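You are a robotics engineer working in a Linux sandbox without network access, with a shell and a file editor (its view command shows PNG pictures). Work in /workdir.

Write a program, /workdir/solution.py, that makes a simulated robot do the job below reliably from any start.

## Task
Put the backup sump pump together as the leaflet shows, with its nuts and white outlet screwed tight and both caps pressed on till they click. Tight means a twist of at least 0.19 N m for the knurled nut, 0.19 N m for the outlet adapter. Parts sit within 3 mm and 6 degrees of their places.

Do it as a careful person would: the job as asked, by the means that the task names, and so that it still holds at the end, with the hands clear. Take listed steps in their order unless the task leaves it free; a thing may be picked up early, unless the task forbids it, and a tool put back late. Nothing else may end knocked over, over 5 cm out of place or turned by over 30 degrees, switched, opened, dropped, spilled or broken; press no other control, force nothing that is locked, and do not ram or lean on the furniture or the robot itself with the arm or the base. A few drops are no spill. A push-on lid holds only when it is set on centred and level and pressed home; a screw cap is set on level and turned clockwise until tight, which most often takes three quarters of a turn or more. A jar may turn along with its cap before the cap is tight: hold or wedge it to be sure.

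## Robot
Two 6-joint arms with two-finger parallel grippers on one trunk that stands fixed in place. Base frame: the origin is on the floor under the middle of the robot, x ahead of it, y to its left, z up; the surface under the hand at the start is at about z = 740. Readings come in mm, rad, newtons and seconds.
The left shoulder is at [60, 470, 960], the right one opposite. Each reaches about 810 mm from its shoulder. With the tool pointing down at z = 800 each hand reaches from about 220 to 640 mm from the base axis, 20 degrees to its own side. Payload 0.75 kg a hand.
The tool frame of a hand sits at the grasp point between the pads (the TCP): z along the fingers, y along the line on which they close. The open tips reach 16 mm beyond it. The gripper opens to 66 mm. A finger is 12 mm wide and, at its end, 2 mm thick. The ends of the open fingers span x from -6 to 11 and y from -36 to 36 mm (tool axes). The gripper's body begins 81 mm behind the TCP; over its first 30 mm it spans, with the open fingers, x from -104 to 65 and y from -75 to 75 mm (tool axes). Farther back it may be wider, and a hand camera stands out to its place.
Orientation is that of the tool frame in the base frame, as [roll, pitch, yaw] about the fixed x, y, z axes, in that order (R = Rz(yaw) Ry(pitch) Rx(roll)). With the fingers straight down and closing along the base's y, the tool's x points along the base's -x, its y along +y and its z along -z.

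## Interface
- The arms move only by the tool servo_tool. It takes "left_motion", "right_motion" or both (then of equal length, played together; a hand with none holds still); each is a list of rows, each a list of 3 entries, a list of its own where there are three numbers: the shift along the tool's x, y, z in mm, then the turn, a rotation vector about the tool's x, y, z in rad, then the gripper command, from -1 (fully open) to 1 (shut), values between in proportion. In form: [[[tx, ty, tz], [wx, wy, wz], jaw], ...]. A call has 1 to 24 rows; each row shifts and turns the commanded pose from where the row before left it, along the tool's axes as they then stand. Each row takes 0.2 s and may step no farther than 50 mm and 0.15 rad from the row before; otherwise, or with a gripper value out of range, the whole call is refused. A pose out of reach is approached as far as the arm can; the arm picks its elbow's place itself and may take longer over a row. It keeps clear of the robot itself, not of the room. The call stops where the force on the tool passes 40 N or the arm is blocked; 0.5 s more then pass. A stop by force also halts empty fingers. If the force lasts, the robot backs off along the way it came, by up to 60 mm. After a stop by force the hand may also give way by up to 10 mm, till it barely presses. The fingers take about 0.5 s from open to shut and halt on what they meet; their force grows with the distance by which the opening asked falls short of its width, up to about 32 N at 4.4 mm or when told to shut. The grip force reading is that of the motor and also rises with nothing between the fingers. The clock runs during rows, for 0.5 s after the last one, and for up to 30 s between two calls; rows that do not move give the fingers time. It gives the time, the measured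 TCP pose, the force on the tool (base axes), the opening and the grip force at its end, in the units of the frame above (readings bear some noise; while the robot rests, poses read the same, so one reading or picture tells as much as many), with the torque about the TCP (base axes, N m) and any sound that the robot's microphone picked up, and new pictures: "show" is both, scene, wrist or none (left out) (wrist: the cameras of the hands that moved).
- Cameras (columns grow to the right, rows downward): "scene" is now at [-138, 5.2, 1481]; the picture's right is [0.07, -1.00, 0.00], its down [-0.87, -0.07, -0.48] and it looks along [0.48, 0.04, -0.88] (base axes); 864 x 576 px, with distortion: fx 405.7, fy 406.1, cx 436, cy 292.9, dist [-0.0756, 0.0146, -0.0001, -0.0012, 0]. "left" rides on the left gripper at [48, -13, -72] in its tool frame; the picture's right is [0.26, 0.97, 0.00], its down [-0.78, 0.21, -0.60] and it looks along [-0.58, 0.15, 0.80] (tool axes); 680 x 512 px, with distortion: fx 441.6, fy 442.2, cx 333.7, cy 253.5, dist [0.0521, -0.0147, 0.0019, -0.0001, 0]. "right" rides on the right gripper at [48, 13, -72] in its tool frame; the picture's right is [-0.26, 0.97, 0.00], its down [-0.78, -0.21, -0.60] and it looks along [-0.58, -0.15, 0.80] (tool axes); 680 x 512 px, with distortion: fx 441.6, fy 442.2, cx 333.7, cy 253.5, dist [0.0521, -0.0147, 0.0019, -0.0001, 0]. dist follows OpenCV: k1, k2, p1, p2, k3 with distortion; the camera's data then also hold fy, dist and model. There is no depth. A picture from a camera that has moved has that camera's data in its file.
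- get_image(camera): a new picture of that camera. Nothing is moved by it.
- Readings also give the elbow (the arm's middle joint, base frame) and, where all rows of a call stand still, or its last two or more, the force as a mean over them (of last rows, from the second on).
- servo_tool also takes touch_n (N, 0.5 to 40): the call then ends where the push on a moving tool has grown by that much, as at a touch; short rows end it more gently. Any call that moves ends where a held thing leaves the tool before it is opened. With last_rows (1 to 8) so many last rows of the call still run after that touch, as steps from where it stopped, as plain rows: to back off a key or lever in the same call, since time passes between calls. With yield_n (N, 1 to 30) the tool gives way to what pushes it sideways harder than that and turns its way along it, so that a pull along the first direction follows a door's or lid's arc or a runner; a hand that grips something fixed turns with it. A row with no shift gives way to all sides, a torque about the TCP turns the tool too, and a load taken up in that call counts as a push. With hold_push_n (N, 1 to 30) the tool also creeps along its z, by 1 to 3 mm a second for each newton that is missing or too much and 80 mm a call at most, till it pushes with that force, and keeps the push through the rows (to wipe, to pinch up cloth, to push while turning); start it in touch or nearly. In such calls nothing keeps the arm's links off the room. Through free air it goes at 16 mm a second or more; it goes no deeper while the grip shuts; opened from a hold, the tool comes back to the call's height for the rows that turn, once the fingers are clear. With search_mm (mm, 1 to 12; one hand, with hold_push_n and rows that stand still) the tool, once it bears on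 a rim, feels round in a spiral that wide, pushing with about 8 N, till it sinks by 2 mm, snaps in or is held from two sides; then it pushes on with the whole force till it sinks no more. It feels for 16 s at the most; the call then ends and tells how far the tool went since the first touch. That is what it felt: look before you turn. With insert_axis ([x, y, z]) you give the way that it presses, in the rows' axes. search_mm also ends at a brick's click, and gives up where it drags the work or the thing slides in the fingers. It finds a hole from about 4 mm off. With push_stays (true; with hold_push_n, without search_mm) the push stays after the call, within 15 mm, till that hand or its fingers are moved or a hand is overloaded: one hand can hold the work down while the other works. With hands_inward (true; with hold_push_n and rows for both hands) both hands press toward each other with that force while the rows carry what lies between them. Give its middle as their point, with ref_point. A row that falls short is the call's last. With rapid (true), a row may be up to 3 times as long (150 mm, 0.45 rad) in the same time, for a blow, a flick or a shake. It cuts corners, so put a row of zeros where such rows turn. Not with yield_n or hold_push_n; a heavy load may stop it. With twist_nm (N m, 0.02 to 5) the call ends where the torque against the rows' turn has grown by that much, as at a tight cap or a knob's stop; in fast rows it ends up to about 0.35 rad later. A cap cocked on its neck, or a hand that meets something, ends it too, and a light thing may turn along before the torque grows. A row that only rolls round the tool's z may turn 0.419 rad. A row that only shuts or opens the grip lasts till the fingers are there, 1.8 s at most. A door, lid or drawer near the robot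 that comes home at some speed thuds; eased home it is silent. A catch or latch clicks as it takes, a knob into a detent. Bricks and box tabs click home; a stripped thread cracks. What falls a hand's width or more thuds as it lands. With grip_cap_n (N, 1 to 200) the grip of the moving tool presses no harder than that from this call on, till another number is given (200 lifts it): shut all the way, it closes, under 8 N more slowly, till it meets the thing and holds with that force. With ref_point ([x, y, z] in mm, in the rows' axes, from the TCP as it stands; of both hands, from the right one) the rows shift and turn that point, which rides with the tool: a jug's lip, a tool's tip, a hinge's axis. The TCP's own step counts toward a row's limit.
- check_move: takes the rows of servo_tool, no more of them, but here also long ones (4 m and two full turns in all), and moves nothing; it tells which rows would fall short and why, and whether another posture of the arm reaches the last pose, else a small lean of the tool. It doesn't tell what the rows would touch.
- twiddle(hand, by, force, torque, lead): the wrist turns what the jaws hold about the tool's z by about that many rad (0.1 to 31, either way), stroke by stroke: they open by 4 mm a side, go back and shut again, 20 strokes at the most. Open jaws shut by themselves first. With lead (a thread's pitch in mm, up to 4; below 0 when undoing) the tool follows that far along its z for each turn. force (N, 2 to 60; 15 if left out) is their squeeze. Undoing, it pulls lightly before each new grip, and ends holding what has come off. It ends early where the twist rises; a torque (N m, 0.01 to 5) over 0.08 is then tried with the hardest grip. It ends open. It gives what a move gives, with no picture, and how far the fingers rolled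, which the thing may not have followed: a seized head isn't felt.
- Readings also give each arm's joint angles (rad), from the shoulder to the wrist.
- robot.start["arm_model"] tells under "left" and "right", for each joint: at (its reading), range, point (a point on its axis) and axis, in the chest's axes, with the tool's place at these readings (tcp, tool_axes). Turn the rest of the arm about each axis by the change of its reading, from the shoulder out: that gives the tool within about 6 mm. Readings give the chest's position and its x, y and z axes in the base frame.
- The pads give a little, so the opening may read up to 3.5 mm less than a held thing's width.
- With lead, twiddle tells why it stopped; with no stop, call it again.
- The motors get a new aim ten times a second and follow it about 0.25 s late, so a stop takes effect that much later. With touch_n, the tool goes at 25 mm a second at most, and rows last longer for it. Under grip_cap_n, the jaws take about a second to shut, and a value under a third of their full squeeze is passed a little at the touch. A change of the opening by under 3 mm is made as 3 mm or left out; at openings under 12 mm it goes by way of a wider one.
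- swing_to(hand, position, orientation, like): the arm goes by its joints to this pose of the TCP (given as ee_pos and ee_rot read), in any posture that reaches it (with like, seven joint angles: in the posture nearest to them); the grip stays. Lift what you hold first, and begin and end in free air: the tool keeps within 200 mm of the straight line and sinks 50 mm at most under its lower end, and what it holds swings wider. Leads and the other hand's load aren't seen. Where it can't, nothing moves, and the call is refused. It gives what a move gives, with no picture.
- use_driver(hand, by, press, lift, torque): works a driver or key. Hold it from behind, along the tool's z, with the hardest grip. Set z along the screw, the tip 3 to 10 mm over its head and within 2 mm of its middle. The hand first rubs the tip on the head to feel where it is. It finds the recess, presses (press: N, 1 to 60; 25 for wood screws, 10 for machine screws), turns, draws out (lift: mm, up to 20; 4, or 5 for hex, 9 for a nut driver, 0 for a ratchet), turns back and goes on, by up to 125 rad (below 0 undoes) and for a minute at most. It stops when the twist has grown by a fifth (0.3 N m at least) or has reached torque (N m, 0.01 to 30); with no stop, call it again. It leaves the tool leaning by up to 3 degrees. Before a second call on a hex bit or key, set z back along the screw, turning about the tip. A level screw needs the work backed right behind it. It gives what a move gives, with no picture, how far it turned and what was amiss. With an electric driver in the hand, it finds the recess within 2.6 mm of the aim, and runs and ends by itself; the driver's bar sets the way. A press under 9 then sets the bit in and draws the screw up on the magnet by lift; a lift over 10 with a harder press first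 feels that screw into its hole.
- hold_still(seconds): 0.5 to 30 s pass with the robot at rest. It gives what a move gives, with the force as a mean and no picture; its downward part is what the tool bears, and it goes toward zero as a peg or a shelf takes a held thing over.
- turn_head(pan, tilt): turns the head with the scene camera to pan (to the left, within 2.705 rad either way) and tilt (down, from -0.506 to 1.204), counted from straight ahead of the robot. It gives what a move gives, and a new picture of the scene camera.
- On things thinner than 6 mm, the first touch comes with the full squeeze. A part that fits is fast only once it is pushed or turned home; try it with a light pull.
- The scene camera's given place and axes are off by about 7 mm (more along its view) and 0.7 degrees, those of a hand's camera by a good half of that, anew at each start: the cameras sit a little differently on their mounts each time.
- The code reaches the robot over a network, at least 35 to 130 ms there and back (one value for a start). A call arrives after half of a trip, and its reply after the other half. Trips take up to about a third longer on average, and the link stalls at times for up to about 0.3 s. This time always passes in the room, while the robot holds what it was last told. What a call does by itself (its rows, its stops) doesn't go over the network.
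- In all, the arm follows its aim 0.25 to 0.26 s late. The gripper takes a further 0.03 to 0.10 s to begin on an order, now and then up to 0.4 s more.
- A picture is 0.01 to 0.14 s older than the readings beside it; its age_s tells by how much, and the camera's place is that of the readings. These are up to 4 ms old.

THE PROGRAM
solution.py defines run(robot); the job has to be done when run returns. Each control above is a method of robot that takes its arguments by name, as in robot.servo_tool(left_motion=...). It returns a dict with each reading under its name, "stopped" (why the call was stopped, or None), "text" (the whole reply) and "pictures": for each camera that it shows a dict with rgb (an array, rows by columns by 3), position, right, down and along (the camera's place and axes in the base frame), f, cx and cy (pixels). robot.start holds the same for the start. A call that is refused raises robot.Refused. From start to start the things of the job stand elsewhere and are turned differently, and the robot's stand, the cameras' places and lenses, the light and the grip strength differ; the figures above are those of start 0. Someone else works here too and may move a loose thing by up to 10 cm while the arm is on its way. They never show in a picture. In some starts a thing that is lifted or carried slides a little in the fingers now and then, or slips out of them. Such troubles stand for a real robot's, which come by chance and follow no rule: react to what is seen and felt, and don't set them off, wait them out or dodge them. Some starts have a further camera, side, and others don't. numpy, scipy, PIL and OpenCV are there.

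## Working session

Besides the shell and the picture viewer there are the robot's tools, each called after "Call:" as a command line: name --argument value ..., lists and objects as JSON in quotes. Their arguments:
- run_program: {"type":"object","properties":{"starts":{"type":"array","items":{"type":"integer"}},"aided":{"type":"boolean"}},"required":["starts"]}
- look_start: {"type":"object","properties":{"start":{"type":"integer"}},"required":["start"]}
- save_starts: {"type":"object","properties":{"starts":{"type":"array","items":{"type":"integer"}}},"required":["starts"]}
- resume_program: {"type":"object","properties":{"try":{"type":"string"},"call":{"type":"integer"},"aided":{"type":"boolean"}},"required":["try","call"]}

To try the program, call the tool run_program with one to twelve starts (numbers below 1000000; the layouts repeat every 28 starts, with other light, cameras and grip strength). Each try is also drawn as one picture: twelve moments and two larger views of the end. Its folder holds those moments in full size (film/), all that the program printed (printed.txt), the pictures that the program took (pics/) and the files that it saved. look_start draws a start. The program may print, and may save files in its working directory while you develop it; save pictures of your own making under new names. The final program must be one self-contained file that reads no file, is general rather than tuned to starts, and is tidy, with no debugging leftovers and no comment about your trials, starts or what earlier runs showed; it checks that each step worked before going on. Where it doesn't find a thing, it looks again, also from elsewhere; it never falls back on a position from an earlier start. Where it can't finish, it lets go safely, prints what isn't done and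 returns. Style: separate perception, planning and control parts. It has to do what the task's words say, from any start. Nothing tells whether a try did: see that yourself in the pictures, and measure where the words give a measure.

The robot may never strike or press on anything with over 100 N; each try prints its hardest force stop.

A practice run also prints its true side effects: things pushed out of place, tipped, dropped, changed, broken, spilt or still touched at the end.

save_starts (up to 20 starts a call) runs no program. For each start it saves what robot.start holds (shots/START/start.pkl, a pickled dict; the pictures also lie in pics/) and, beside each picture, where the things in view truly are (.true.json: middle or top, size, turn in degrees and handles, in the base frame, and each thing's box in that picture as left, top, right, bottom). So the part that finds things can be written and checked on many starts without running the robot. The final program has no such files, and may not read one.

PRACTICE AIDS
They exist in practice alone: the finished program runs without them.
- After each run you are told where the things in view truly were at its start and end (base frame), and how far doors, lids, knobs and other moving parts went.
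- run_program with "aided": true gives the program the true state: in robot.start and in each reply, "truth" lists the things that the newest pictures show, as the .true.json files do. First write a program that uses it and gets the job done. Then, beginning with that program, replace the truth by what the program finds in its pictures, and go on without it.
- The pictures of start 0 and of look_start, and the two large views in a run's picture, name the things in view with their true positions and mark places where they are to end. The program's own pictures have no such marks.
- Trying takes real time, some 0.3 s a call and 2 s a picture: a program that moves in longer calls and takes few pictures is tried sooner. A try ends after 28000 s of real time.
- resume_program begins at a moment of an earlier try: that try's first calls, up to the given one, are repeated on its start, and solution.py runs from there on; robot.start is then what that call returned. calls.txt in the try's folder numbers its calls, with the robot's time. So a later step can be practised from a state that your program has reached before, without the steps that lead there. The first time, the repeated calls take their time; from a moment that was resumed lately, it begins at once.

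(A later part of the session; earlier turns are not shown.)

```bash
cd /workdir/dev/src; cat 40_world.py 45_bench.py
```

```text
# ======================================================================================
# Perception: one estimate of the arms' errors and of where all things are
# ======================================================================================

class ArmModel:
    """How an arm's true pose differs from its readings."""
    OFFSETS, SAG, BASE, WOBBLE, MOUNT = (slice(6 * i, 6 * i + 6) for i in range(5))
    SPREADS = np.r_[np.radians([1.5, 1.5, 2, 3, 2.5, 2]), np.radians([0, 0.08, 0.12, 0.5, 0.5, 0]),
                    [3.0] * 3, [0.008] * 3, [0.8] * 3, [0.004] * 3, [0.25] * 3, [0.002] * 3]

    def __init__(self, hand, slot):
        self.hand, self.slot = hand, slot
        self.errors = np.zeros(len(self.SPREADS))
        self.mount = nominal_mount(hand)
        self.joints, self.width = None, OPEN
        self.bench_tone = None

    def base(self):
        return shift(SHOULDER[self.hand]) @ from_twist(self.errors[self.BASE])

    def bend(self, joints):
        return self.errors[self.OFFSETS] + self.errors[self.SAG] * gravity_torques(joints)

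    def frames(self, joints):
        frames = [self.base() @ frame for frame in link_frames(joints + self.bend(joints))]
        return frames[:6] + [frames[6] @ from_twist(self.errors[self.WOBBLE])]

    def tool(self, joints=None):
        return self.frames(self.joints if joints is None else joints)[6]

    def camera_on_tool(self):
        return self.mount @ from_twist(self.errors[self.MOUNT])

    def camera(self):
        return self.tool() @ self.camera_on_tool()

    def readings_for(self, tool):
        """Joint readings at which the tool truly has this pose, and how far the elbow is then bent."""
        true = joints_for(inverse(self.base()) @ tool @ inverse(from_twist(self.errors[self.WOBBLE])))
        joints = true - self.bend(true - self.errors[self.OFFSETS])
        return joints, np.minimum(true[..., 2], joints[..., 2]) - ELBOW_STRAIGHT

    def locate(self, size):
        """The tool's pose, and its twist in the base frame for each of the estimate's errors."""
        frames = self.frames(self.joints)
        axes = np.array([adjoint(frame)[:, 3 + axis] for frame, axis in zip(frames, JOINT_AXES)]).T
        jacobian = np.zeros((6, size))
        jacobian[:, self.slot] = np.hstack([axes, axes * gravity_torques(self.joints), adjoint(self.base()),
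                                            adjoint(frames[6]), np.zeros((6, 6))])
        return frames[6], jacobian

    def correct(self, change):
        self.errors += change[self.slot]


class Thing:
    """A part or a piece of furniture. Its pose is given in the frame of what carries it, if anything does."""

    def __init__(self, name, slot):
        self.name, self.shape, self.slot = name, SHAPES[name], slot
        self.carrier, self.local = None, None
        self.misses = 0

    @property
    def known(self):
        return self.local is not None

    @property
    def pose(self):
        if self.carrier is None:
            return self.local
        return (self.carrier.tool() if self.in_hand else self.carrier.pose) @ self.local

    @property
    def in_hand(self):
        return isinstance(self.carrier, ArmModel)

    @property
    def place(self):
        return self.pose[:3, 3]

    def locate(self, size):
        base, jacobian = self.carrier.locate(size) if self.carrier else (np.eye(4), np.zeros((6, size)))
        jacobian[:, self.slot] += adjoint(base @ self.local)
        return base @ self.local, jacobian

    def correct(self, change):
        if self.known:
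            self.local = self.local @ from_twist(change[self.slot])


def spread_of(across, up, tilt, yaw):
    """Covariance of a pose whose errors are given along and about the level and the upright axes."""
    return np.diag(np.square([across, across, up, tilt, tilt, yaw]))


def turned(covariance, pose):
    """A covariance given in the axes that hold a pose, in the pose's own axes."""
    axes = np.kron(np.eye(2), pose[:3, :3])
    return axes.T @ covariance @ axes


class World:
    """A Kalman filter over the arms' errors and the things' poses, fed by the edges in the pictures."""

    def __init__(self, names):
        count = len(ArmModel.SPREADS)
        self.arms = {hand: ArmModel(hand, slice(i * count, (i + 1) * count)) for i, hand in enumerate(SIDE)}
        self.things = [Thing(name, slice(2 * count + 6 * i, 2 * count + 6 * i + 6)) for i, name in enumerate(names)]
        self.covariance = np.diag(np.r_[ArmModel.SPREADS, ArmModel.SPREADS, np.ones(6 * len(names))] ** 2)
        self.size = len(self.covariance)

    def __getitem__(self, name):
        return next(thing for thing in self.things if thing.name == name)

    def known(self, but=()):
        return [thing for thing in self.things if thing.known and thing not in but]

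    def put(self, thing, pose, covariance, carrier=None):
        """Start a thing's estimate anew at a pose in the base frame, with a covariance in the base frame's axes."""
        base = np.eye(4) if carrier is None else carrier.locate(self.size)[0]
        thing.carrier, thing.local, thing.misses = carrier, inverse(base) @ pose, 0
        self.covariance[thing.slot], self.covariance[:, thing.slot] = 0, 0
        self.loosen(thing, covariance)

    def loosen(self, thing, covariance):
        self.covariance[thing.slot, thing.slot] += turned(covariance, thing.pose)

    def spin(self, thing, rotation):
        """Take a thing as turned in its own frame."""
        axes = np.eye(self.size)
        axes[thing.slot, thing.slot] = adjoint(inverse(rotation))
        thing.local, self.covariance = thing.local @ rotation, axes @ self.covariance @ axes.T

    def lose(self, thing):
        thing.carrier = thing.local = None

    def moved(self, hand, joints, width):
        """Take new readings. The part of the error that no model explains changes with the distance gone."""
        arm = self.arms[hand]
        gone = 0 if arm.joints is None else norm((joints - arm.joints) * (1, 1, 1, 0.7, 0.7, 0.4))
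        arm.joints, arm.width = joints, width
        if gone > 0.003:
            keep = 0.96 * np.exp(-gone / 0.7)
            index = np.arange(self.size)[arm.slot][arm.WOBBLE]
            arm.errors[arm.WOBBLE] *= keep
            self.covariance[index] *= keep
            self.covariance[:, index] *= keep
            self.covariance[index, index] += (1 - keep ** 2) * arm.SPREADS[arm.WOBBLE] ** 2

    def seen_from(self, hand, thing):
        """A thing's pose in a camera's frame, and that pose's twist for each of the estimate's errors."""
        arm = self.arms[hand]
        tool, motion = arm.locate(self.size)
        camera = tool @ arm.camera_on_tool()
        motion[:, arm.slot][:, arm.MOUNT] = adjoint(camera)
        pose, jacobian = thing.locate(self.size)
        return inverse(camera) @ pose, adjoint(inverse(pose)) @ (jacobian - motion)

    def scene(self, hand, but=()):
        to_camera = inverse(self.arms[hand].camera())
        return [(thing.shape, to_camera @ thing.pose) for thing in self.known(but)]

    def absorb(self, hand, thing, fit):
        total = np.zeros(self.size)
        for _ in range(3):
            pose, jacobian = self.seen_from(hand, thing)
            link = self.covariance @ jacobian.T
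            gain = link @ np.linalg.inv(np.eye(6) + fit.information @ jacobian @ link)
            change = gain @ (fit.information @ (to_twist(inverse(pose) @ fit.pose) + jacobian @ total) + fit.pull) - total
            total += change
            for member in [*self.arms.values(), *self.things]:
                member.correct(change)
        self.covariance -= gain @ fit.information @ link.T
        self.covariance = (self.covariance + self.covariance.T) / 2

    def develop(self, hand, picture):
        """Mask the fingers in a picture and take the bench top's colour from it."""
        arm = self.arms[hand]
        picture.hide_fingers(arm.camera_on_tool(), arm.width)
        pixels = picture.grid(8).reshape(-1, 2)
        rays, tone = picture.rays(pixels), picture.at(picture.tone, pixels)
        x, y, _ = self.on_plane(hand, rays, TABLE).T
        bare = picture.at(picture.free, pixels) & (cast_scene(self.scene(hand), rays)[1] < 0)
        bare &= (x > 240) & (x < 850) & (y > -460) & (y < 680) & (tone[:, 1] - tone[:, 2] > 0.15) & (tone[:, 0] > 3.9)
        if arm.bench_tone is not None:
            bare &= norm((tone - arm.bench_tone)[:, 1:]) < 0.12
        if bare.mean() > 0.04:
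            tone = tone[bare][::3]
            support = (norm((tone[:, None] - tone[::4]) * (0.2, 1, 1)) < 0.05).sum(1)
            arm.bench_tone = np.median(tone[norm((tone - tone[support.argmax()]) * (0.2, 1, 1)) < 0.07], 0)
        picture.bench = np.median(tone, 0) if arm.bench_tone is None else arm.bench_tone
        return picture

    def on_plane(self, hand, rays, height):
        camera = self.arms[hand].camera()
        rays = rays @ camera[:3, :3].T
        return camera[:3, 3] + rays * (height - camera[2, 3]) / np.minimum(rays[:, 2:], -1e-3)

    def shown_area(self, hand, picture, thing):
        """Roughly how many pixels of a thing the picture should show."""
        hull = carry(inverse(self.arms[hand].camera()) @ thing.pose, thing.shape.hull)
        pixels = picture.project(hull)
        shown = (hull[:, 2] > 20) & picture.at(picture.free, pixels)
        return cv2.contourArea(cv2.convexHull(pixels[shown].astype(np.float32))) * shown.mean() if shown.any() else 0.0

    def measure(self, hand, picture, thing, reach=None):
        """Fit a thing to a picture, searching as far as it may be off; None if too little of it shows."""
        pose, jacobian = self.seen_from(hand, thing)
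        prior = jacobian @ self.covariance @ jacobian.T + spread_of(0.05, 0.05, 1e-3, 1e-3)
        others, match = self.scene(hand, [thing]), match_edges if thing.name in PLAIN else match_colours
        doubt = reach / 3.5 if reach else twist_for_offset(picture, thing.shape, pose, prior, np.zeros(2))[1]
        cover = match(picture, thing.shape, pose, others, min(3.5 * doubt, 90) if doubt > 1.5 else 0)
        if cover.area < max(60, doubt ** 2):
            return None
        start = twist_for_offset(picture, thing.shape, pose, prior, cover.offset)[0]
        fit = fit_edges(picture, thing.shape, pose, prior, others, start, 3 + 1.5 * doubt)
        return fit and (fit, match(picture, thing.shape, fit.pose, others))

    def track(self, hand, picture, thing):
        """Refine the estimate by a thing in a picture. True if it is there, False if not, None if it can't be told."""
        measured = self.measure(hand, picture, thing)
        if measured is None:
            return None
        fit, cover = measured
        note('       ', thing.name, 'q%.2f c%.2f s%.0f n%d sh%.2f' % (fit.quality, cover.score, fit.surprise, fit.count, cover.share))
        if fit.quality < 0.58 or cover.score < 0.35 or fit.surprise > 30:
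            return False if cover.share > 0.6 and fit.count > 15 else None
        self.absorb(hand, thing, fit)
        return True

    def state(self):
        return (self.covariance.copy(), [arm.errors.copy() for arm in self.arms.values()],
                [thing.local for thing in self.things])

    def restore(self, state):
        self.covariance = state[0].copy()
        for arm, errors in zip(self.arms.values(), state[1]):
            arm.errors = errors.copy()
        for thing, local in zip(self.things, state[2]):
            thing.local = local

    def observe(self, hand, picture, wanted=None, most=7):
        """Refine the estimate by the wanted things and the largest others in a picture. Returns those that were seen.

        If many then disagree, the thing that was fitted first may have misled, and is tried last instead.
        """
        areas = {thing: self.shown_area(hand, picture, thing) * (0.1 if thing.name in PLAIN else 1) for thing in self.known()}
        order = sorted((thing for thing in areas if areas[thing] > 5), key=areas.get, reverse=True)
        order = [thing for rank, thing in enumerate(order) if wanted is None or rank < most or thing in wanted]
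        before, tries = self.state(), []
        for _ in range(3):
            self.restore(before)
            verdicts = {thing: self.track(hand, picture, thing) for thing in order}
            seen, missed = ([thing for thing in order if verdicts[thing] is value] for value in (True, False))
            tries.append((len(seen) - len(missed), self.state(), seen, missed))
            if not seen or len(missed) < max(2, len(seen) / 2):
                break
            order.append(order.pop(order.index(seen[0])))
        _, state, seen, missed = max(tries, key=lambda attempt: attempt[0])
        self.restore(state)
        for thing in seen + missed:
            thing.misses = thing.misses + 1 if thing in missed else 0
        return seen


# ======================================================================================
# Perception: finding things and the free bench top
# ======================================================================================

# The material by which a part is found, and two circles (radius, height) between which it shows.
BADGES = {
    'housing': ('dark', (68, 8), (68, 44)), 'impeller': ('yellow', (33, 3), (20, 7)), 'ring': ('red', (49, 2), (49, 5)),
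    'motor': ('green', (50, 5), (24, 55)), 'nut': ('steel', (10, 17), (6, 17)), 'poppet': ('blue', (9, 10), (3, 34)),
    'adapter': ('white', (22, 6), (19, 44)), 'riser': ('grey', (13, 8), (13, 72)), 'rod': ('brass', (1, 25), (1, 128)),
    'bumper': ('dark', (8, 3), (8, 13)), 'float': ('orange', (19, 8), (19, 44)), 'cap': ('dark', (20, 4), (19, 18)),
    'stop': ('red', (7, 3), (7, 17)),
}


def circle(radius, height, count=8):
    return radius * heading(np.arange(count) * 2 * np.pi / count) + (0, 0, height)


def unexplained(world, hand, picture):
    """Map of the pixels that show neither the fingers nor a known thing."""
    taken = np.zeros(picture.free.shape, np.uint8)
    for shape, pose in world.scene(hand):
        picture.mark(taken, carry(pose, shape.hull), 2)
    return picture.free & (taken == 0)


def likely_places(world, hand, picture, thing, level):
    """Places at this level where the picture has the colour of an upright part, with bench top round it."""
    material, low, high = BADGES[thing.name]
    outer, hollow = thing.shape.solids[0, 3], thing.name == 'ring'
    body, around = np.vstack([circle(*ring) for ring in np.linspace(low, high, 3)]), circle(1.15 * outer + 7, 0, 12)
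    colour = picture.likeness(MATERIALS.index(material)) * unexplained(world, hand, picture)
    pixels = picture.grid(3 if outer < 15 else 5).reshape(-1, 2)
    pixels = pixels[picture.at(cv2.blur(colour, (161, 161) if hollow else (13, 13)), pixels) > (0.02 if hollow else 0.2)]
    places = world.on_plane(hand, picture.rays(pixels), level + body[:, 2].mean()) - (0, 0, body[:, 2].mean())
    places = places[norm(places - world.arms[hand].camera()[:3, 3]) < 750]

    def mean(layer, points):
        return picture.at(layer, picture.project(carry(inverse(world.arms[hand].camera()), places[:, None] + points))).mean(1)

    score = mean(colour, body) * (1 - mean(colour, around)) * np.minimum(1, mean(picture.likeness(0), around) / 0.35)
    best = []
    while len(best) < 3 and len(score) and score.max() > 0.4:
        best.append(places[score.argmax()])
        score = score * (norm(places - best[-1]) > outer + 15)
    return best


def likely_yaws(picture, shape, pose):
    """Turns about its axis that bring a shape's side bodies onto their colours, best first."""
    sides = [face for face in shape.faces if norm(face[:2]) > 30 and face[2] == face[4] and face[5] > face[3]]
    points = np.vstack([circle(0.7 * r, (z0 + z1) / 2) + (x, y, 0) for x, y, r, z0, _, z1, _ in sides])
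    weights = np.repeat([face[2] for face in sides], 8)
    yaws = np.radians(np.arange(0, 360, 2.0))
    score = picture.at(picture.likeness(shape.materials[0]), picture.project(carry(pose @ turn(Z, yaws), points))) @ weights
    score = ndimage.gaussian_filter1d(score, 1.5, mode='wrap')
    peaks = np.flatnonzero(score == ndimage.maximum_filter1d(score, 41, mode='wrap'))
    return yaws[peaks[np.argsort(-score[peaks])][:2]]


def turn_motor_by_pins(world, hand, picture, motor):
    """Of the three turns that fit the motor's lugs, adopt the one that has its pins where the picture shows them."""
    poses = inverse(world.arms[hand].camera()) @ motor.pose @ turn(Z, np.radians([0, 120, 240]))
    pixels = picture.project(carry(poses, np.vstack([circle(1.5, 72) + (x, y, 0) for x, y in PINS])))
    brass = 1 - picture.at(picture.likeness(MATERIALS.index('dark')), pixels).mean(1)
    if picture.at(picture.free, pixels).all() and brass.max() > max(0.6, brass[0] + 0.2):
        world.spin(motor, turn(Z, np.radians(120 * brass.argmax())))


def adopt(world, hand, picture, thing, poses, covariance, reach):
    """Try a thing at each of these poses and keep the one that the picture bears out best, if any."""
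    trials = []
    for pose in poses:
        world.put(thing, pose, covariance)
        fit, cover = world.measure(hand, picture, thing, reach) or (None, None)
        if fit:
            note('      ?', thing.name, pose[:3, 3], 'q%.2f c%.2f s%.0f n%d sh%.2f b%.2f' % (fit.quality, cover.score, fit.surprise, fit.count, cover.share, cover.on_bench))
        if fit and fit.quality > 0.7 and cover.score > 0.5 and cover.share > 0.75 and cover.on_bench > 0.3 and fit.surprise < 25:
            trials.append((fit.quality + cover.score, pose, fit))
    if not trials:
        world.lose(thing)
        return False
    _, pose, fit = max(trials, key=lambda trial: trial[0])
    world.put(thing, pose, covariance)
    world.absorb(hand, thing, fit)
    return True


def find_standing(world, hand, picture, thing):
    """Look for a part that stands on the bench; the ring may lie on its rest or half off it."""
    level, up, tilt = {'ring': (TABLE + 9, 5.0, 0.15), 'rod': (TABLE + 4, 1.0, 0.015)}.get(thing.name, (TABLE, 0.3, 0.003))
    camera = world.arms[hand].camera()
    for place in likely_places(world, hand, picture, thing, level):
        poses, reach = [shift(place)], 4 + 0.1 * thing.shape.radius * picture.lens[0, 0] / norm(place - camera[:3, 3])
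        if not thing.shape.round:
            poses = shift(place) @ turn(Z, likely_yaws(picture, thing.shape, inverse(camera) @ shift(place)))
        if adopt(world, hand, picture, thing, poses, spread_of(80, up, tilt, 0.01 if thing.shape.round else 0.3), reach):
            return True
    return False


def find_rack(world, hand, picture):
    """Look round the rod for the rack that it stands in. The shaft, which is hard to see, stands at the other end."""
    rack, shaft, foot = world['rack'], world['shaft'], np.r_[world['rod'].place[:2], TABLE]
    poses = shift(foot) @ turn(Z, np.radians(np.arange(0, 360, 2.0))) @ shift((-IN_RACK['rod'][0], 0, 0))
    top = np.array([(x, y, 22) for x in range(-40, 81, 10) for y in (-15, 15)], float)
    brightness = [picture.at(picture.tone[..., 0], picture.project(carry(inverse(world.arms[hand].camera()) @ poses, points)))
                  for points in (top, top * (1, 1.7, 1))]
    score = np.clip(brightness[0] - brightness[1], 0, 0.3).mean(1) + 0.2 * np.exp(-((brightness[0] - picture.bench[0] - 0.3) / 0.15) ** 2).mean(1)
    if adopt(world, hand, picture, rack, poses[[score.argmax()]], spread_of(10, 0.3, 0.003, 0.1), 6) and not shaft.known:
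        world.put(shaft, rack.pose @ shift(IN_RACK['shaft']), spread_of(0.6, 0.6, 0.015, 0.01), rack)


def find_missing(world, hand, picture):
    """Look for all things that have no known place, large ones first. Returns those that were found."""
    missing, failed = [thing for thing in world.things if not thing.known], {'rack', 'shaft'}
    for thing in sorted(missing, key=lambda thing: -thing.shape.radius):
        if thing.name not in failed and not find_standing(world, hand, picture, thing):
            failed.add(thing.name)
    if world['rod'].known and not world['rack'].known:
        find_rack(world, hand, picture)
    return [thing for thing in missing if thing.known]


class Bench:
    """A map of the bench top from above. What hides it behind or beside the working area is taken as tall."""
    CELL, LOW, HIGH, TALL = 6.0, np.array([150.0, -780.0]), np.array([930.0, 840.0]), TABLE + 300

    def __init__(self):
        cells = np.stack(np.meshgrid(*map(np.arange, self.LOW, self.HIGH, [self.CELL] * 2), indexing='ij'), -1)
        self.points = np.concatenate([cells, np.full(cells.shape[:2] + (1,), TABLE)], -1)
        self.views, self.votes = np.zeros((2, *cells.shape[:2]))
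        self.room = self.margin = np.zeros(cells.shape[:2])

    def add(self, world, hand, picture):
        placed = carry(inverse(world.arms[hand].camera()), self.points)
        pixels = picture.project(placed)
        shown = (placed[..., 2] > 50) & (norm(placed) < 800) & picture.at(unexplained(world, hand, picture), pixels)
        tone = picture.at(picture.tone, pixels) - picture.bench
        self.views += shown
        self.votes += shown & (norm(tone[..., 1:]) < 0.06) & (np.abs(tone[..., 0] + 0.15) < 0.65)

    def update(self):
        top = ndimage.binary_closing(ndimage.binary_opening(self.votes > 0.4 * self.views), iterations=3)
        regions = ndimage.label(top)[0]
        top = regions == np.bincount(regions[top], minlength=1).argmax()
        whole = ndimage.binary_fill_holes(top)
        middle = int(-self.LOW[1] / self.CELL)
        outward = np.hstack([np.maximum.accumulate(whole[:, middle - 1::-1], 1)[:, ::-1], np.maximum.accumulate(whole[:, middle:], 1)])
        tall = ndimage.binary_opening((self.views > 0) & ~whole & (np.maximum.accumulate(whole, 0) | outward), iterations=2)
        self.top, self.tall = top, tall  # dev
        self.margin = ndimage.distance_transform_edt(whole) * self.CELL
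        self.room = (ndimage.distance_transform_edt(~tall) - ndimage.distance_transform_edt(tall)) * self.CELL

    def at(self, layer, points):
        index = np.clip(np.rint((points[..., :2] - self.LOW) / self.CELL), 0, np.array(layer.shape) - 1).astype(int)
        return layer[index[..., 0], index[..., 1]]

    def from_furniture(self, points):
        return corner_distance(self.at(self.room, points), points[..., 2] - self.TALL)
```

```bash
cd /workdir/dev/src; cat 50_plan.py 60_control.py 70_skills.py
```

```text
# ======================================================================================
# Planning
# ======================================================================================

JOINT_LOW = np.array([-2.9, -1.6, 0.0, -2.8, 0.4, -2.9])
JOINT_HIGH = np.array([2.9, 1.15, 2.9, 2.8, 2.1, 2.9])
LEAST_BEND = 0.28
DECK = (178.0, 885.0)
LEANS = np.radians([0, 10, 19, 27, 34, 41, 48, 54, -15, -30, -45])
SPINS = turn(Z, np.arange(24) * np.pi / 12)
PAD_MIDDLE = 3.0


@dataclass
class Grip:
    """The fingers meet a part this high, this far from its axis and this far from their tips."""
    width: float
    height: float
    depth: float
    offset: float = 0.0
    play: float = 20.0

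    @property
    def opening(self):
        return min(self.width + self.play, OPEN)

    def holds(self, leans=LEANS):
        """Tool poses in the part's frame, for each lean and side and for each spin about the part's axis."""
        pinch = shift((-PAD_MIDDLE, 0, self.depth - FINGERTIP))
        sides = (self.offset, -self.offset) if self.offset else (0,)
        return np.array([SPINS @ shift((0, y, self.height)) @ pointing(0, lean) @ pinch for lean in leans for y in sides])


GRIPS = {
    'shaft': Grip(8, 65, 9), 'impeller': Grip(24, 40, 10), 'ring': Grip(7.3, 4, 3.5, offset=49.3, play=16),
    'motor': Grip(56, 45, 13), 'nut': Grip(24.6, 11, 6), 'poppet': Grip(11.8, 33, 5.5), 'adapter': Grip(43, 37, 9),
    'riser': Grip(33.4, 62, 13), 'rod': Grip(8, 118, 11), 'bumper': Grip(22, 9, 5.5), 'float': Grip(48, 33, 11),
    'cap': Grip(49.4, 10.5, 6.5), 'stop': Grip(20.8, 10.5, 6.5),
}


def hand_spheres(hand, width):
    """Spheres (x, y, z, radius) that fill the gripper, in the tool frame."""
    spheres = [(x, y, -97, 18) for x in (-8, 8) for y in np.linspace(-63, 63, 6)]
    spheres += [(55, -13 * SIDE[hand], -88, 15), (-82, 0, -125, 30), (-45, 0, -125, 22), (0, 0, -130, 33),
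                (0, 0, -165, 33), (0, 0, -200, 38)]
    for side in (-1, 1):
        spheres += [(x, side * (width / 2 + 21), -64, 15) for x in (-18, 0, 18)]
        for length in (1.5, 5, 9.5, 15, 22, 30, 40, 52, 66):
            (back, inner), _, (front, outer), _ = finger_corners(length)
            radius = (outer - inner) / 2
            spheres += [(x, side * (width / 2 + inner + radius), FINGERTIP - length, radius)
                        for x in np.linspace(back + 0.8 * radius, front - 0.8 * radius, 3)]
    return np.array(spheres)


def part_spheres(shape, pose):
    """Small spheres on the rims of a part's solids."""
    points = [(x, y, z) + radius * direction for x, y, _, radius, low, high in shape.solids
              for z in np.linspace(low, high, 2 + int((high - low) / 25))
              for direction in heading(np.linspace(0, 2 * np.pi, 4 + int(radius / 3), endpoint=False))]
    return np.c_[carry(pose, np.array(points)), np.zeros(len(points))]


def corner_distance(a, b):
    """Signed distance from the region where both a and b are negative."""
    return np.hypot(np.maximum(a, 0), np.maximum(b, 0)) + np.minimum(np.maximum(a, b), 0)


class Space:
    """What a hand has to keep clear of."""

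    def __init__(self, world, bench, but=(), extra=()):
        self.world, self.bench = world, bench
        self.bodies = [(thing.shape, thing.pose) for thing in world.known(but) if not thing.in_hand] + list(extra)

    def distance(self, points, limit=40.0):
        """Signed distance of points from all things, the bench top, the tall furniture and the robot's deck."""
        x, y, z = points.T
        nearest = np.minimum(z - TABLE + 3, corner_distance(x - DECK[0], z - DECK[1]))
        nearest = np.minimum(nearest, self.bench.from_furniture(points))
        for shape, pose in self.bodies:
            size = max(shape.radius, shape.height * np.sin(tilt_of(pose))) + limit
            near = np.flatnonzero((np.abs(x - pose[0, 3]) < size) & (np.abs(y - pose[1, 3]) < size)
                                  & (z < pose[2, 3] + shape.height + limit))
            local = carry(inverse(pose), points[near]).astype(np.float32).T[:, :, None]
            cx, cy, inner, outer, low, high = shape.solids.astype(np.float32).T
            radius = np.hypot(local[0] - cx, local[1] - cy)
            across = np.maximum(radius - outer, np.where(inner > 0, inner - radius, -np.inf))
            solids = corner_distance(across, np.maximum(local[2] - high, low - local[2]))
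            nearest[near] = np.minimum(nearest[near], solids.min(1))
        return nearest

    def clearance(self, tools, spheres):
        """The least gap of the spheres at each tool pose, with an allowance that grows away from the fingertips."""
        centres = carry(tools, spheres[:, :3])
        gaps = self.distance(centres.reshape(-1, 3), 70.0).reshape(centres.shape[:-1])
        return (gaps - spheres[:, 3] - 0.035 * norm(spheres[:, :3] - (0, 0, FINGERTIP))).min(-1)

    def posture_cost(self, hand, tools):
        """How awkward the arm is at each tool pose; infinite if out of reach."""
        joints, bend = self.world.arms[hand].readings_for(tools)
        cost = (6 * np.maximum(0, 0.6 - bend) + 2 * np.maximum(0, 0.8 - joints[..., 4]) + 0.5 * joints[..., 3] ** 2
                + 0.12 * joints[..., 5] ** 2 + 1.2 * tilt_of(tools @ turn(Y, np.pi)))
        reached = (bend > LEAST_BEND) & ((joints > JOINT_LOW) & (joints < JOINT_HIGH)).all(-1)
        return np.where(reached, cost, np.inf)

    def cost(self, hand, tools, width, rise):
        """Cost of being at each tool pose, and that much above it, with the fingers this wide; infinite if it can't be."""
        cost = np.maximum(self.posture_cost(hand, tools), self.posture_cost(hand, lift(rise) @ tools))
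        reached = np.isfinite(cost)
        gap = self.clearance(tools[reached], hand_spheres(hand, width))
        cost[reached] += np.where(gap > 0.5, 0.35 * np.maximum(0, 7 - gap), 20 - 5 * gap) + np.where(gap > -2, 0, np.inf)
        return cost


def between(start, end, step, angle=0.1):
    """Poses along the straight way from one pose to another, without the first."""
    offset, twist = end[:3, 3] - start[:3, 3], to_twist(inverse(start) @ end)
    count = int(max(norm(offset) / step, norm(twist[3:]) / angle)) + 1
    return np.array([shift(offset * k) @ start @ from_twist(np.r_[0, 0, 0, twist[3:] * k])
                     for k in np.arange(1, count + 1) / count])


def raised(arm, tool, height):
    """A tool pose lifted to at least a height, and drawn towards the shoulder as far as that needs."""
    tool = lift(max(0.0, height - tool[2, 3])) @ tool
    inward = heading(bearing(SHOULDER[arm.hand] - spot(tool, (0, 0, -HAND_LENGTH))))
    options = shift(np.outer(np.arange(0, 200, 4.0), inward)) @ tool
    return options[np.argmax(arm.readings_for(options)[1] > LEAST_BEND)]


def plan_path(space, arm, goal, spheres):
    """Joint readings along a way to a tool pose: direct if that is clear, else up, over and down."""
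    start, best = arm.tool(), (-np.inf, None)
    for height in (0, 830, 870, 910, 950, 1000, 1060):
        up, over = raised(arm, start, height), raised(arm, goal, height)
        rising, sinking = (arm.readings_for(between(a, b, 25))[0] for a, b in ((start, up), (over, goal)))
        first, last = rising[-1], arm.readings_for(over)[0]
        count = int(np.abs((last - first) * (1.6, 1.6, 1.2, 1, 1, 0.8)).max() / 0.05) + 1
        joints = np.vstack([rising, np.linspace(first, last, count + 1)[1:], sinking])
        tools = arm.tool(joints)
        from_ends = np.minimum(norm(tools[:, :3, 3] - start[:3, 3]), norm(tools[:, :3, 3] - goal[:3, 3]))
        gaps = space.clearance(np.array([start, *tools]), spheres)
        wanted = np.minimum(min(gaps[0], gaps[-1]) - 2 + 0.12 * from_ends, 28)
        spare = (gaps[1:] - wanted).min()
        best = max(best, (spare, joints), key=lambda option: option[0])
        if spare >= 0:
            break
    return best[1]


@dataclass
class Seat:
    """A part's place in the housing's frame, and how far above it the part first meets what it goes on."""
    name: str
    place: tuple
    entry: float


SEATS = [
    Seat('shaft', (0, 0, 2), 20), Seat('impeller', (0, 0, 22), 56), Seat('ring', (0, 0, 46), 4),
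    Seat('motor', (0, 0, 50), 34), *[Seat('nut', (x, y, 70), 14) for x, y in STUDS], Seat('poppet', (*OUTLET, 34), 20),
    Seat('adapter', (*OUTLET, 50), 12), Seat('riser', (*OUTLET, 75), 22), Seat('rod', (*SOCKET, 12), 18),
    Seat('bumper', (*SOCKET, 33), 114), Seat('float', (*SOCKET, 47), 100), Seat('cap', (0, 0, 112), 11),
    Seat('stop', (*SOCKET, 135), 12),
]


@dataclass
class Leg:
    """One carry of a part: the hand, its pose in the part's frame, and the part's next pose."""
    hand: str
    hold: np.ndarray
    site: np.ndarray
    last: bool


def blindness(hand, holds):
    """Cost of holds in which the hand's camera doesn't see the foot of the part."""
    x, y, z = np.moveaxis(inverse(holds @ nominal_mount(hand))[..., :3, 3], -1, 0)
    return 8 * np.clip(np.abs(np.arctan2(y, z)) - 0.42, 0, 0.3)


def plan_leg(space, thing, goal, rise, leans=LEANS, spots=()):
    """The first carry of the cheapest route to a goal, by way of free spots on the bench if need be; None if none."""
    grip, hands = GRIPS[thing.name], list(SIDE)
    holds = grip.holds(leans)
    any_hold = grip.holds()

    def costs(site, options, width, above):
        table = np.array([space.cost(hand, site @ options, width, above) for hand in hands])
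        return table, table.min(-1, keepdims=True) if thing.shape.round else table

    allowed = (np.abs(any_hold[:, None] - holds).max((2, 3, 4)) < 1e-6).any(1)[:, None]
    seen = np.array([blindness(hand, any_hold[:, :1]) for hand in hands])
    to_go = np.where(allowed, costs(goal, any_hold, grip.width + 8, rise)[1] + seen, np.inf)
    target = np.full(to_go.shape, -1)
    taking, _ = costs(thing.pose, any_hold, grip.opening, 40)
    sites = [site @ spin for site in spots for spin in (SPINS[:1] if thing.shape.round else SPINS[::3])]
    if sites:
        tables = [costs(site, any_hold, grip.opening, 40)[1] for site in spots]
        tables = np.array(tables if thing.shape.round else [np.roll(t, -k, -1) for t in tables for k in range(0, 24, 3)])
        for _ in range(2):
            onward = tables + (tables + to_go).min((1, 2, 3), keepdims=True) + 6
            target, to_go = np.where(onward.min(0) < to_go, onward.argmin(0), target), np.minimum(onward.min(0), to_go)
    total = taking + to_go
    if not np.isfinite(total.min()):
        return None
    index = np.unravel_index(total.argmin(), total.shape)
    site = np.broadcast_to(target, total.shape)[index]
    note('leg', thing.name, hands[index[0]], 'hold', index[1:], 'cost', taking[index].round(1), total.min().round(1), site)
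    return Leg(hands[index[0]], any_hold[index[1:]], goal if site < 0 else sites[site], site < 0)


def best_spin(space, hand, thing, site, rise):
    """The turn about its axis with which a held part is best brought to a site; None if there is no way."""
    spins = turn(Z, np.arange(48) * np.pi / 24) if thing.shape.round else SPINS[:1]
    cost = space.cost(hand, site @ spins @ inverse(thing.local), GRIPS[thing.name].width + 8, rise)
    return spins[cost.argmin()] if np.isfinite(cost.min()) else None


# ======================================================================================
# Control: the arms
# ======================================================================================

class Drive:
    """Aims an arm's soft joints past their sag and their friction, and learns both as it goes."""
    STIFFNESS = np.array([43, 265, 227, 10.4, 37, 10.4])
    SAG, SAG_PER_TORQUE = np.radians([(0, -0.48, -0.1, 0, 0.14, 0), (0, 0.12, 0, 0.9, 0.5, 0)])
    SLACK, SLACK_PER_TORQUE = np.radians([(0.11, 0, 0.39, 0.15, 0.19, 0.13), (0, 0.1, 0, 0, 0, 0)])

    def __init__(self, hand):
        self.hand, self.aim, self.jaw = hand, None, -1.0
        self.way, self.learnt = np.ones(6), np.zeros((2, 6))

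    def lag(self, joints, way):
        """How far the joints rest from their aim after they have moved this way."""
        torques = gravity_torques(joints)
        slack = self.SLACK + self.SLACK_PER_TORQUE * np.abs(torques)
        return self.SAG + self.SAG_PER_TORQUE * torques - way * slack + np.where(way > 0, *self.learnt)

    def aims_for(self, start, path):
        ways, turning_point = [], start
        for joints in path:
            moves = np.abs(joints - turning_point) > np.radians(0.07)
            self.way = np.where(moves, np.sign(joints - turning_point), self.way)
            turning_point = np.where(moves, joints, turning_point)
            ways.append(self.way)
        return path - self.lag(path, np.array(ways))

    def learn(self, before, joints):
        surprise = np.clip(joints - self.aim - self.lag(joints, self.way), -0.02, 0.02)
        slid = (joints - before) * self.way > np.radians(0.1)
        surprise *= np.where(slid | (surprise * self.way < 0), 0.7, 0)
        self.learnt += surprise * np.where([self.way > 0, self.way < 0], 1, 0.6)

    def rows_to(self, aims):
        """Rows of the servo tool through these aims, with more put in where a step would be too long."""
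        rows = []
        for aim in aims:
            for count in itertools.count(1):
                poses = link_frames(np.linspace(self.aim, aim, count + 1))[6]
                steps = np.array([to_twist(step) for step in inverse(poses[:-1]) @ poses[1:]])
                if norm(steps[:, :3]).max() < 49 and norm(steps[:, 3:]).max() < 0.147:
                    break
            rows += [[step[:3].tolist(), step[3:].tolist(), self.jaw] for step in steps]
            self.aim = aim
        return rows


def jaw_for(width):
    return float(np.clip(1 - 2 * width / OPEN, -1, 1))


class Rig:
    """The robot. Every reply goes into the world's estimate."""

    def __init__(self, robot, world):
        self.robot, self.world = robot, world
        self.drives = {hand: Drive(hand) for hand in SIDE}
        self.read(robot.start)

    def read(self, reply):
        self.reply = reply
        for hand in SIDE:
            tool = shift(np.array(reply[hand + '_ee_pos']) - SHOULDER[hand])
            tool[:3, :3] = Rotation.from_euler('xyz', reply[hand + '_ee_rot']).as_matrix()
            self.world.moved(hand, joints_for(tool), reply[hand + '_gripper_width'])
        return reply

    def anchor(self, hand):
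        """Make the robot's aim a known one, where the arm now is."""
        drive, joints = self.drives[hand], self.world.arms[hand].joints
        drive.aim = joints - (drive.lag(joints, 1) + drive.lag(joints, -1)) / 2
        tool = shift(SHOULDER[hand]) @ link_frames(drive.aim)[6]
        self.read(self.robot.swing_to(hand=hand, position=tool[:3, 3].tolist(), like=list(self.reply[hand + '_joint angles']),
                                      orientation=Rotation.from_matrix(tool[:3, :3]).as_euler('xyz').tolist()))

    def play(self, aims, still=0, show=False, **options):
        """Send each hand through its aims. False if the robot stopped on the way."""
        rows = {hand: self.drives[hand].rows_to(path) for hand, path in aims.items()}
        count = max(map(len, rows.values())) + still
        for hand, own in rows.items():
            own += [[[0.0] * 3, [0.0] * 3, self.drives[hand].jaw]] * (count - len(own))
        for first in range(0, count, 24):
            shown = {'show': 'wrist'} if show and first + 24 >= count else {}
            self.read(self.robot.servo_tool(**{hand + '_motion': own[first:first + 24] for hand, own in rows.items()},
                                            **shown, **options))
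            if self.reply['stopped'] or 'short' in self.reply['text'] or 'out of reach' in self.reply['text']:
                note('stop', self.reply['stopped'], self.reply['text'].split('\n')[-3:])
                for hand in aims:
                    self.anchor(hand)
                return False
        return True

    def follow(self, hand, path, free=True, **options):
        """Lead the joints along a path of readings."""
        drive, arm = self.drives[hand], self.world.arms[hand]
        before = arm.joints if len(path) < 4 else path[-4]
        done = self.play({hand: drive.aims_for(arm.joints, path)}, **options)
        if done and free:
            drive.learn(before, arm.joints)
        return done

    def glide(self, hand, tool, step=12.0, **options):
        """Move the tool straight to a pose, by this many mm a row."""
        arm = self.world.arms[hand]
        return self.follow(hand, arm.readings_for(between(arm.tool(), tool, step))[0], **options)

    def set_jaw(self, hand, width, **options):
        self.drives[hand].jaw = jaw_for(width)
        self.play({hand: []}, still=1, **options)

    def picture(self, hand):
        """The picture of the last reply, or a new one."""
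        data = self.reply.get('pictures', {}).pop(hand, None) or self.robot.get_image(camera=hand)['pictures'][hand]
        return Picture(data)


# ======================================================================================
# Control: handling the parts
# ======================================================================================

class Setback(Exception):
    """A step did not go as planned and has to be looked at anew."""


class Worker:
    """Looks, picks and places."""

    def __init__(self, robot):
        self.world = World(['housing'] + [seat.name for seat in SEATS])
        self.housing = self.world['housing']
        self.rig, self.bench = Rig(robot, self.world), Bench()
        self.arms = self.world.arms

    def space(self, *but):
        return Space(self.world, self.bench, but)

    def held(self, hand):
        return next((thing for thing in self.world.known() if thing.carrier is self.arms[hand]), None)

    def spheres(self, hand):
        thing, spheres = self.held(hand), hand_spheres(hand, self.arms[hand].width)
        return np.vstack([spheres, part_spheres(thing.shape, thing.local)]) if thing else spheres

    def look(self, hand, things=None):
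        picture = self.world.develop(hand, self.rig.picture(hand))
        seen = self.world.observe(hand, picture, things)
        snap(self, hand, picture, seen)
        return seen

    def travel(self, hand, tool, show=False):
        path = plan_path(self.space(), self.arms[hand], tool, self.spheres(hand))
        if not self.rig.follow(hand, path, still=2 * show, show=show):
            raise Setback(f'the {hand} arm was stopped on its way')

    def park(self, hand):
        place = np.array([250, 370 * SIDE[hand], 1040])
        tool = shift(place) @ pointing(bearing(place - SHOULDER[hand]), 0)
        if norm(self.arms[hand].tool()[:3, 3] - place) > 40:
            self.travel(hand, tool)

    def settle(self, hand, goal, point, tolerance, tries=4):
        """Nudge the tool till a point that rides on it is level with where the goal has it."""
        for _ in range(tries):
            miss = spot(self.arms[hand].tool(), point) - spot(goal, point)
            note('  settle', miss)
            if norm(miss * (1, 1, 0.4)) < tolerance:
                return True
            self.rig.glide(hand, goal)
        return False

    def pick(self, thing, hand, hold):
        grip, arm, rig = GRIPS[thing.name], self.arms[hand], self.rig
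        above = thing.shape.height - grip.height + grip.depth
        rig.drives[hand].jaw = jaw_for(grip.opening)
        self.travel(hand, thing.pose @ hold @ lift(-above - 45), show=True)
        for back in (above + 8, 0):
            if thing not in self.look(hand):
                raise Setback(f'the {thing.name} is not where it was')
            rig.glide(hand, thing.pose @ hold @ lift(-back), step=12 if back else 7, still=1, show=True)
        self.look(hand)
        self.settle(hand, thing.pose @ hold, (0, 0, FINGERTIP), 1.3)
        rig.set_jaw(hand, 0)
        note('  shut', thing.name, arm.width, rig.reply[hand + '_finger_force'])
        if abs(arm.width - grip.width + 1) > 4:
            rig.set_jaw(hand, grip.opening)
            raise Setback(f'the fingers did not get the {thing.name}')
        pose = thing.pose
        self.world.put(thing, arm.tool() @ shift((0, -spot(inverse(arm.tool()) @ pose @ hold, (0, 0, 0))[1], 0)) @ inverse(arm.tool()) @ pose,
                       spread_of(1.0, 1.0, 0.025, 0.025), arm)
        rig.glide(hand, raised(arm, arm.tool(), arm.tool()[2, 3] + 40), step=10, still=1, show=True)
        if thing not in self.look(hand):
            raise Setback(f'the {thing.name} is not in the hand')
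        note('  in hand', to_twist(thing.local @ hold))

    def release(self, hand, thing, opening, carrier=None):
        arm, pose = self.arms[hand], thing.pose
        self.rig.set_jaw(hand, opening)
        self.world.put(thing, pose, spread_of(1.0, 2.0, 0.01, 0.02), carrier)

    def insert(self, hand, thing, seat, depth=0.0):
        """Bring a held part down into its seat till it is this far above it."""
        arm, rig = self.arms[hand], self.rig
        spin = best_spin(self.space(), hand, thing, self.housing.pose @ shift(seat.place) @ lift(depth), seat.entry - depth + 25)
        if spin is None:
            raise Setback(f'the {thing.name} cannot be brought to its place as it is held')

        def goal(height):
            return self.housing.pose @ shift(seat.place) @ lift(height) @ spin @ inverse(thing.local)

        def offset():
            return inverse(self.housing.pose @ shift(seat.place) @ spin) @ thing.pose

        self.travel(hand, goal(seat.entry + 40), show=True)
        for attempt in range(5):
            for height in (14, 4):
                self.look(hand)
                note('  at', to_twist(offset()) * (1, 1, 1, 57, 57, 57))
                rig.glide(hand, goal(seat.entry + height), step=8, still=1, show=True)
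            self.look(hand)
            self.settle(hand, goal(seat.entry + 3), thing.local[:3, 3], 0.7)
            note('  at', to_twist(offset()) * (1, 1, 1, 57, 57, 57))
            low = max(seat.entry - 8, depth - 1)
            rig.glide(hand, goal(low), step=4, free=False, still=1, show=True)
            self.world.loosen(thing, spread_of(0.4, 0.6, 0.015, 0.005))
            self.look(hand)
            note('  tried', to_twist(offset()) * (1, 1, 1, 57, 57, 57), rig.reply[hand + '_ft_force'])
            if offset()[2, 3] < (seat.entry + low) / 2:
                break
        else:
            raise Setback(f'the {thing.name} does not go in')
        rig.glide(hand, goal(depth - 2), step=6, free=False, still=1, show=True)
        self.look(hand)
        note('  down', to_twist(offset()) * (1, 1, 1, 57, 57, 57), rig.reply[hand + '_ft_force'])
```

```bash
cd /workdir/dev; cat devlib.py x3.py t12.py build.py; cat ld.py | head -60
```

```text
"""Development helpers, put in front of a dev script."""
import sys,pickle,time,os,json; sys.path.insert(0,'/workdir/dev')
from dog import guard
from lay import things as true_things
np.set_printoptions(precision=1,suppress=True,linewidth=200,legacy='1.25')
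SHORT={'pump housing':'housing','impeller shaft':'shaft','impeller':'impeller','seal ring':'ring','pump motor':'motor','check poppet':'poppet','riser pipe':'riser','float rod':'rod','float bumper':'bumper','float':'float','knurled nut':'nut','terminal cap':'cap','outlet adapter':'adapter','float stop':'stop'}
DEV={'n':0,'log':None,'w':None,'t0':time.time()}
def note(*a):
    if DEV['log'] is None: DEV['log']=open('log.txt','w')
    w=DEV['w'];c=w.rig.reply.get('clock',0) if w else 0
    print('%6.1f'%c,*[round(x,2) if isinstance(x,float) else x for x in a],file=DEV['log'],flush=True)
def true_pose(t):
    n=SHORT[t['name']];off={'housing':(6,0),'motor':(0,10.2)}.get(n,(0,0));M=shift(t['centre'])@turn(Z,np.radians(t['yaw']))@shift((-off[0],-off[1],-SHAPES[n].height/2))
    if t['tilt']==0: M[2,3]=t['foot_top_z'][0]
    return M
def snap(w,hand,pic,seen):
    DEV['n']+=1;os.makedirs('ov',exist_ok=True)
    im=np.ascontiguousarray((255*(pic.rgb[...,::-1]/255.)**.75).astype(np.uint8));sc=w.world.scene(hand);kn=w.world.known()
    for k,(sh,M) in enumerate(sc):
        if M[2,3]<-50: continue
        try: uv=visible_edges(pic,sh,M,[])[1]
        except Exception: continue
        for p in uv[::2]: cv2.circle(im,tuple(np.rint(p*4).astype(int)),3,(0,255,0) if kn[k] in seen else (0,0,255),-1,cv2.LINE_AA,2)
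    cv2.putText(im,'%d %s %.0f'%(DEV['n'],hand,w.rig.reply['clock']),(5,22),0,.7,(0,255,255),2)
    cv2.imwrite('ov/%03d.jpg'%DEV['n'],im)
    note('    pic',DEV['n'],hand,'seen',*[t.name for t in seen],'| miss',*[f'{t.name}{t.misses}' for t in kn if t.misses])
def tell(w,*names):
    T=w.rig.reply.get('truth') or []
    H=[t for t in T if t['name']=='pump housing'];B=inverse(true_pose(H[0])) if H else np.eye(4)
    for t in T:
        if SHORT.get(t['name']) in names: note('   TRUE',t['name'],'in housing' if H else 'base',(B@true_pose(t))[:3,3],'foot',t['foot_top_z'],'tilt',t['tilt'],'yaw',t['yaw'])
def layout_of(robot):
    c=[t['centre'] for t in robot.start['truth']]
    return max(range(28),key=lambda s:sum(t['centre'] in c for t in true_things(s)))
def from_truth(w,robot):
    T=[t for t in true_things(layout_of(robot)) if t['name'] in SHORT]
    for t in T:
        th=next(x for x in w.world.things if x.name==SHORT[t['name']] and not x.known)
        w.world.put(th,true_pose(t),spread_of(1.5,.3,.002,.02) if t['tilt']==0 else spread_of(1.5,3,.15,.01))
    sh=w.world['shaft'].place;w.bench.leaf=max(t['centre'][0] for t in T if -250<t['centre'][1]<350)+70;w.bench.wall=sh[1]-440
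def begin(robot):
    w=DEV['w']=Worker(robot);from_truth(w,robot)
    for h in SIDE: w.rig.anchor(h)
    for h in SIDE: w.park(h)
    for h in SIDE:
        s=SIDE[h];pics=[];views=[]
        for x,y,d,lean,spin in((400,300,400,-.1,0),(470,250,350,-.1,1.3),(340,170,400,-.25,-.7),(500,-50,450,.2,-.3)):
            t=np.array([x,y*s,740.]);R=pointing(bearing(t-SHOULDER[h]),lean)@turn(2,spin*s)
            w.travel(h,shift(t)@R@shift(-spot(nominal_mount(h),unit(np.array([0,-.25,1]))*d)),show=True)
            pic=w.rig.picture(h);pics.append(pic);w.arms[h].mount=fit_mount(h,pics)
            pic=w.world.develop(h,pic);snap(w,h,pic,w.world.observe(h,pic))
        w.park(h)
    return w
def run(robot):
    robot=guard(robot,total=1500)
    w=begin(robot)
    for seat,thing in list(zip(SEATS,w.world.things[1:]))[:5]:
        note('=====',seat.name)
        try:
            goal=w.housing.pose@shift(seat.place)
            depth={'ring':4,'nut':12}.get(seat.name,0)
            leg=plan_leg(w.space(),thing,goal@lift(depth),seat.entry+25-depth,LEANS[:1] if seat.name=='nut' else LEANS)
            if leg is None: note('no leg');break
            w.park([h for h in SIDE if h!=leg.hand][0])
            w.pick(thing,leg.hand,leg.hold);tell(w,seat.name)
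            w.insert(leg.hand,thing,seat,depth);tell(w,seat.name)
            w.release(leg.hand,thing,GRIPS[seat.name].width+10,w.housing)
            a=w.arms[leg.hand];w.rig.glide(leg.hand,raised(a,a.tool(),a.tool()[2,3]+45),still=1,show=True);w.look(leg.hand);tell(w,seat.name)
            note('  rests',thing.local[:3,3],np.degrees(tilt_of(thing.local)))
        except Setback as e: note('SETBACK',e);break
from vis import *
import core
if len(sys.argv)==2: core.note=lambda *a:print(*a) if '?' in a[0] else 0
maps=[]
for s in map(int,sys.argv[1:]):
    V=views(f'015_start{s}');T=[t for t in true_things(s) if t['name'] in SHORT];V=V[:7]+V[9:]
    w=World(['housing','rack']+[x.name for x in SEATS]);t0=time.time();B=Bench();pics=[Picture(v[3]) for v in V]
    for h in SIDE: w.arms[h].mount=fit_mount(h,[p for v,p in zip(V,pics) if v[0]==h][:4])
    ims=[]
    for (h,q,wd,p),pic in zip(V,pics):
        w.moved(h,q,wd);w.develop(h,pic);seen=w.observe(h,pic);lost=[t for t in w.known() if t.misses>=2]
        for t in lost: w.lose(t)
        new=find_missing(w,h,pic)
        if w['motor'] in seen+new: turn_motor_by_pins(w,h,pic,w['motor'])
        if len(sys.argv)==2: print(h,'seen',*[t.name for t in seen],'new',*[t.name for t in new],'miss',*[t.name for t in w.known() if t.misses]);ims.append(draw(pic,w.scene(h)))
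        if lost: print('  lost',[t.name for t in lost])
    for (h,q,wd,p),pic in zip(V,pics): w.moved(h,q,wd);B.add(w,h,pic)
    B.update();o=[];E=[]
    for th in w.things:
        if not th.known: o.append('!!'+th.name);continue
        if th.name=='rack': continue
        M=min((true_pose(t) for t in T if SHORT[t['name']]==th.name),key=lambda M:norm(M[:3,3]-th.place));e=th.place-M[:3,3];E.append(e)
        if norm(e)>12: o.append(f'{th.name}{e}')
        if not th.shape.round: o.append('%s yaw %.0f'%(th.name,np.degrees(wrap(bearing(th.pose[:3,0])-bearing(M[:3,0])))))
    print(s,round(time.time()-t0,1),np.median(E,0),np.abs(E-np.median(E,0)).max(0),*o)
    im=np.zeros(B.top.shape+(3,),np.uint8);im[B.views>0]=70;im[B.top]=(120,200,200);im[B.tall]=(0,0,200)
    for t in T: cv2.circle(im,tuple(((np.array(t['centre'][:2])-B.LOW)/B.CELL)[::-1].astype(int)),2,(255,0,0),-1)
    maps.append(cv2.resize(im[::-1,::-1],None,fx=2,fy=2,interpolation=0))
    if ims: cv2.imwrite('../view/c0.png',montage(ims,4,420))
cv2.imwrite('../view/a.png',np.vstack([np.hstack((maps+[0*maps[0]]*2)[i:i+3]) for i in range(0,len(maps),3)]))
"""python build.py [devscript|-]: joins src/*.py. With a dev script, that and devlib are appended to ../solution.py; '-' writes the final file."""
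import sys,glob,re
txt=''.join(open(f).read() for f in sorted(glob.glob('/workdir/dev/src/*.py')))
open('/workdir/dev/core.py','w').write(txt+'\n\ndef note(*a): pass\ndef snap(*a): pass\n')
if len(sys.argv)>1:
    if sys.argv[1]=='-': txt=''.join(l for l in txt.splitlines(True) if not re.match(r'\s*(note|snap|tell|mark)\(',l) and not l.rstrip().endswith('# dev'))
    else: txt+='\n\n'+open('/workdir/dev/devlib.py').read()+'\n\n'+open(sys.argv[1]).read()
    open('/workdir/solution.py','w').write(txt)
import sys,pickle,numpy as np,cv2
from kin import *
from mont import montage
np.set_printoptions(precision=2,suppress=True,linewidth=200)
def load(run):
    L=pickle.load(open(f'/workdir/runs/{run}/log.pkl','rb')); out=[]
    for e in L[1:]:
        for h,p in e['r'].get('pictures',{}).items():
            out.append(dict(h=h,p=p,rgb=p['rgb'],M=pose(e['r'],h),q=joints(e['r'],h),cmd=e['cmd'][h],tag=e['tag'],r=e['r'],C=T(np.array([p['right'],p['down'],p['along']]).T,p['position'])))
    return L[0]['r'],out
def crop(v,x0,y0,x1,y1,s=2,gamma=1.0):
    im=v['rgb'][y0:y1,x0:x1,::-1]; im=(255*(im/255.)**gamma).astype(np.uint8)
    return cv2.resize(im,None,fx=s,fy=s,interpolation=cv2.INTER_CUBIC)
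```

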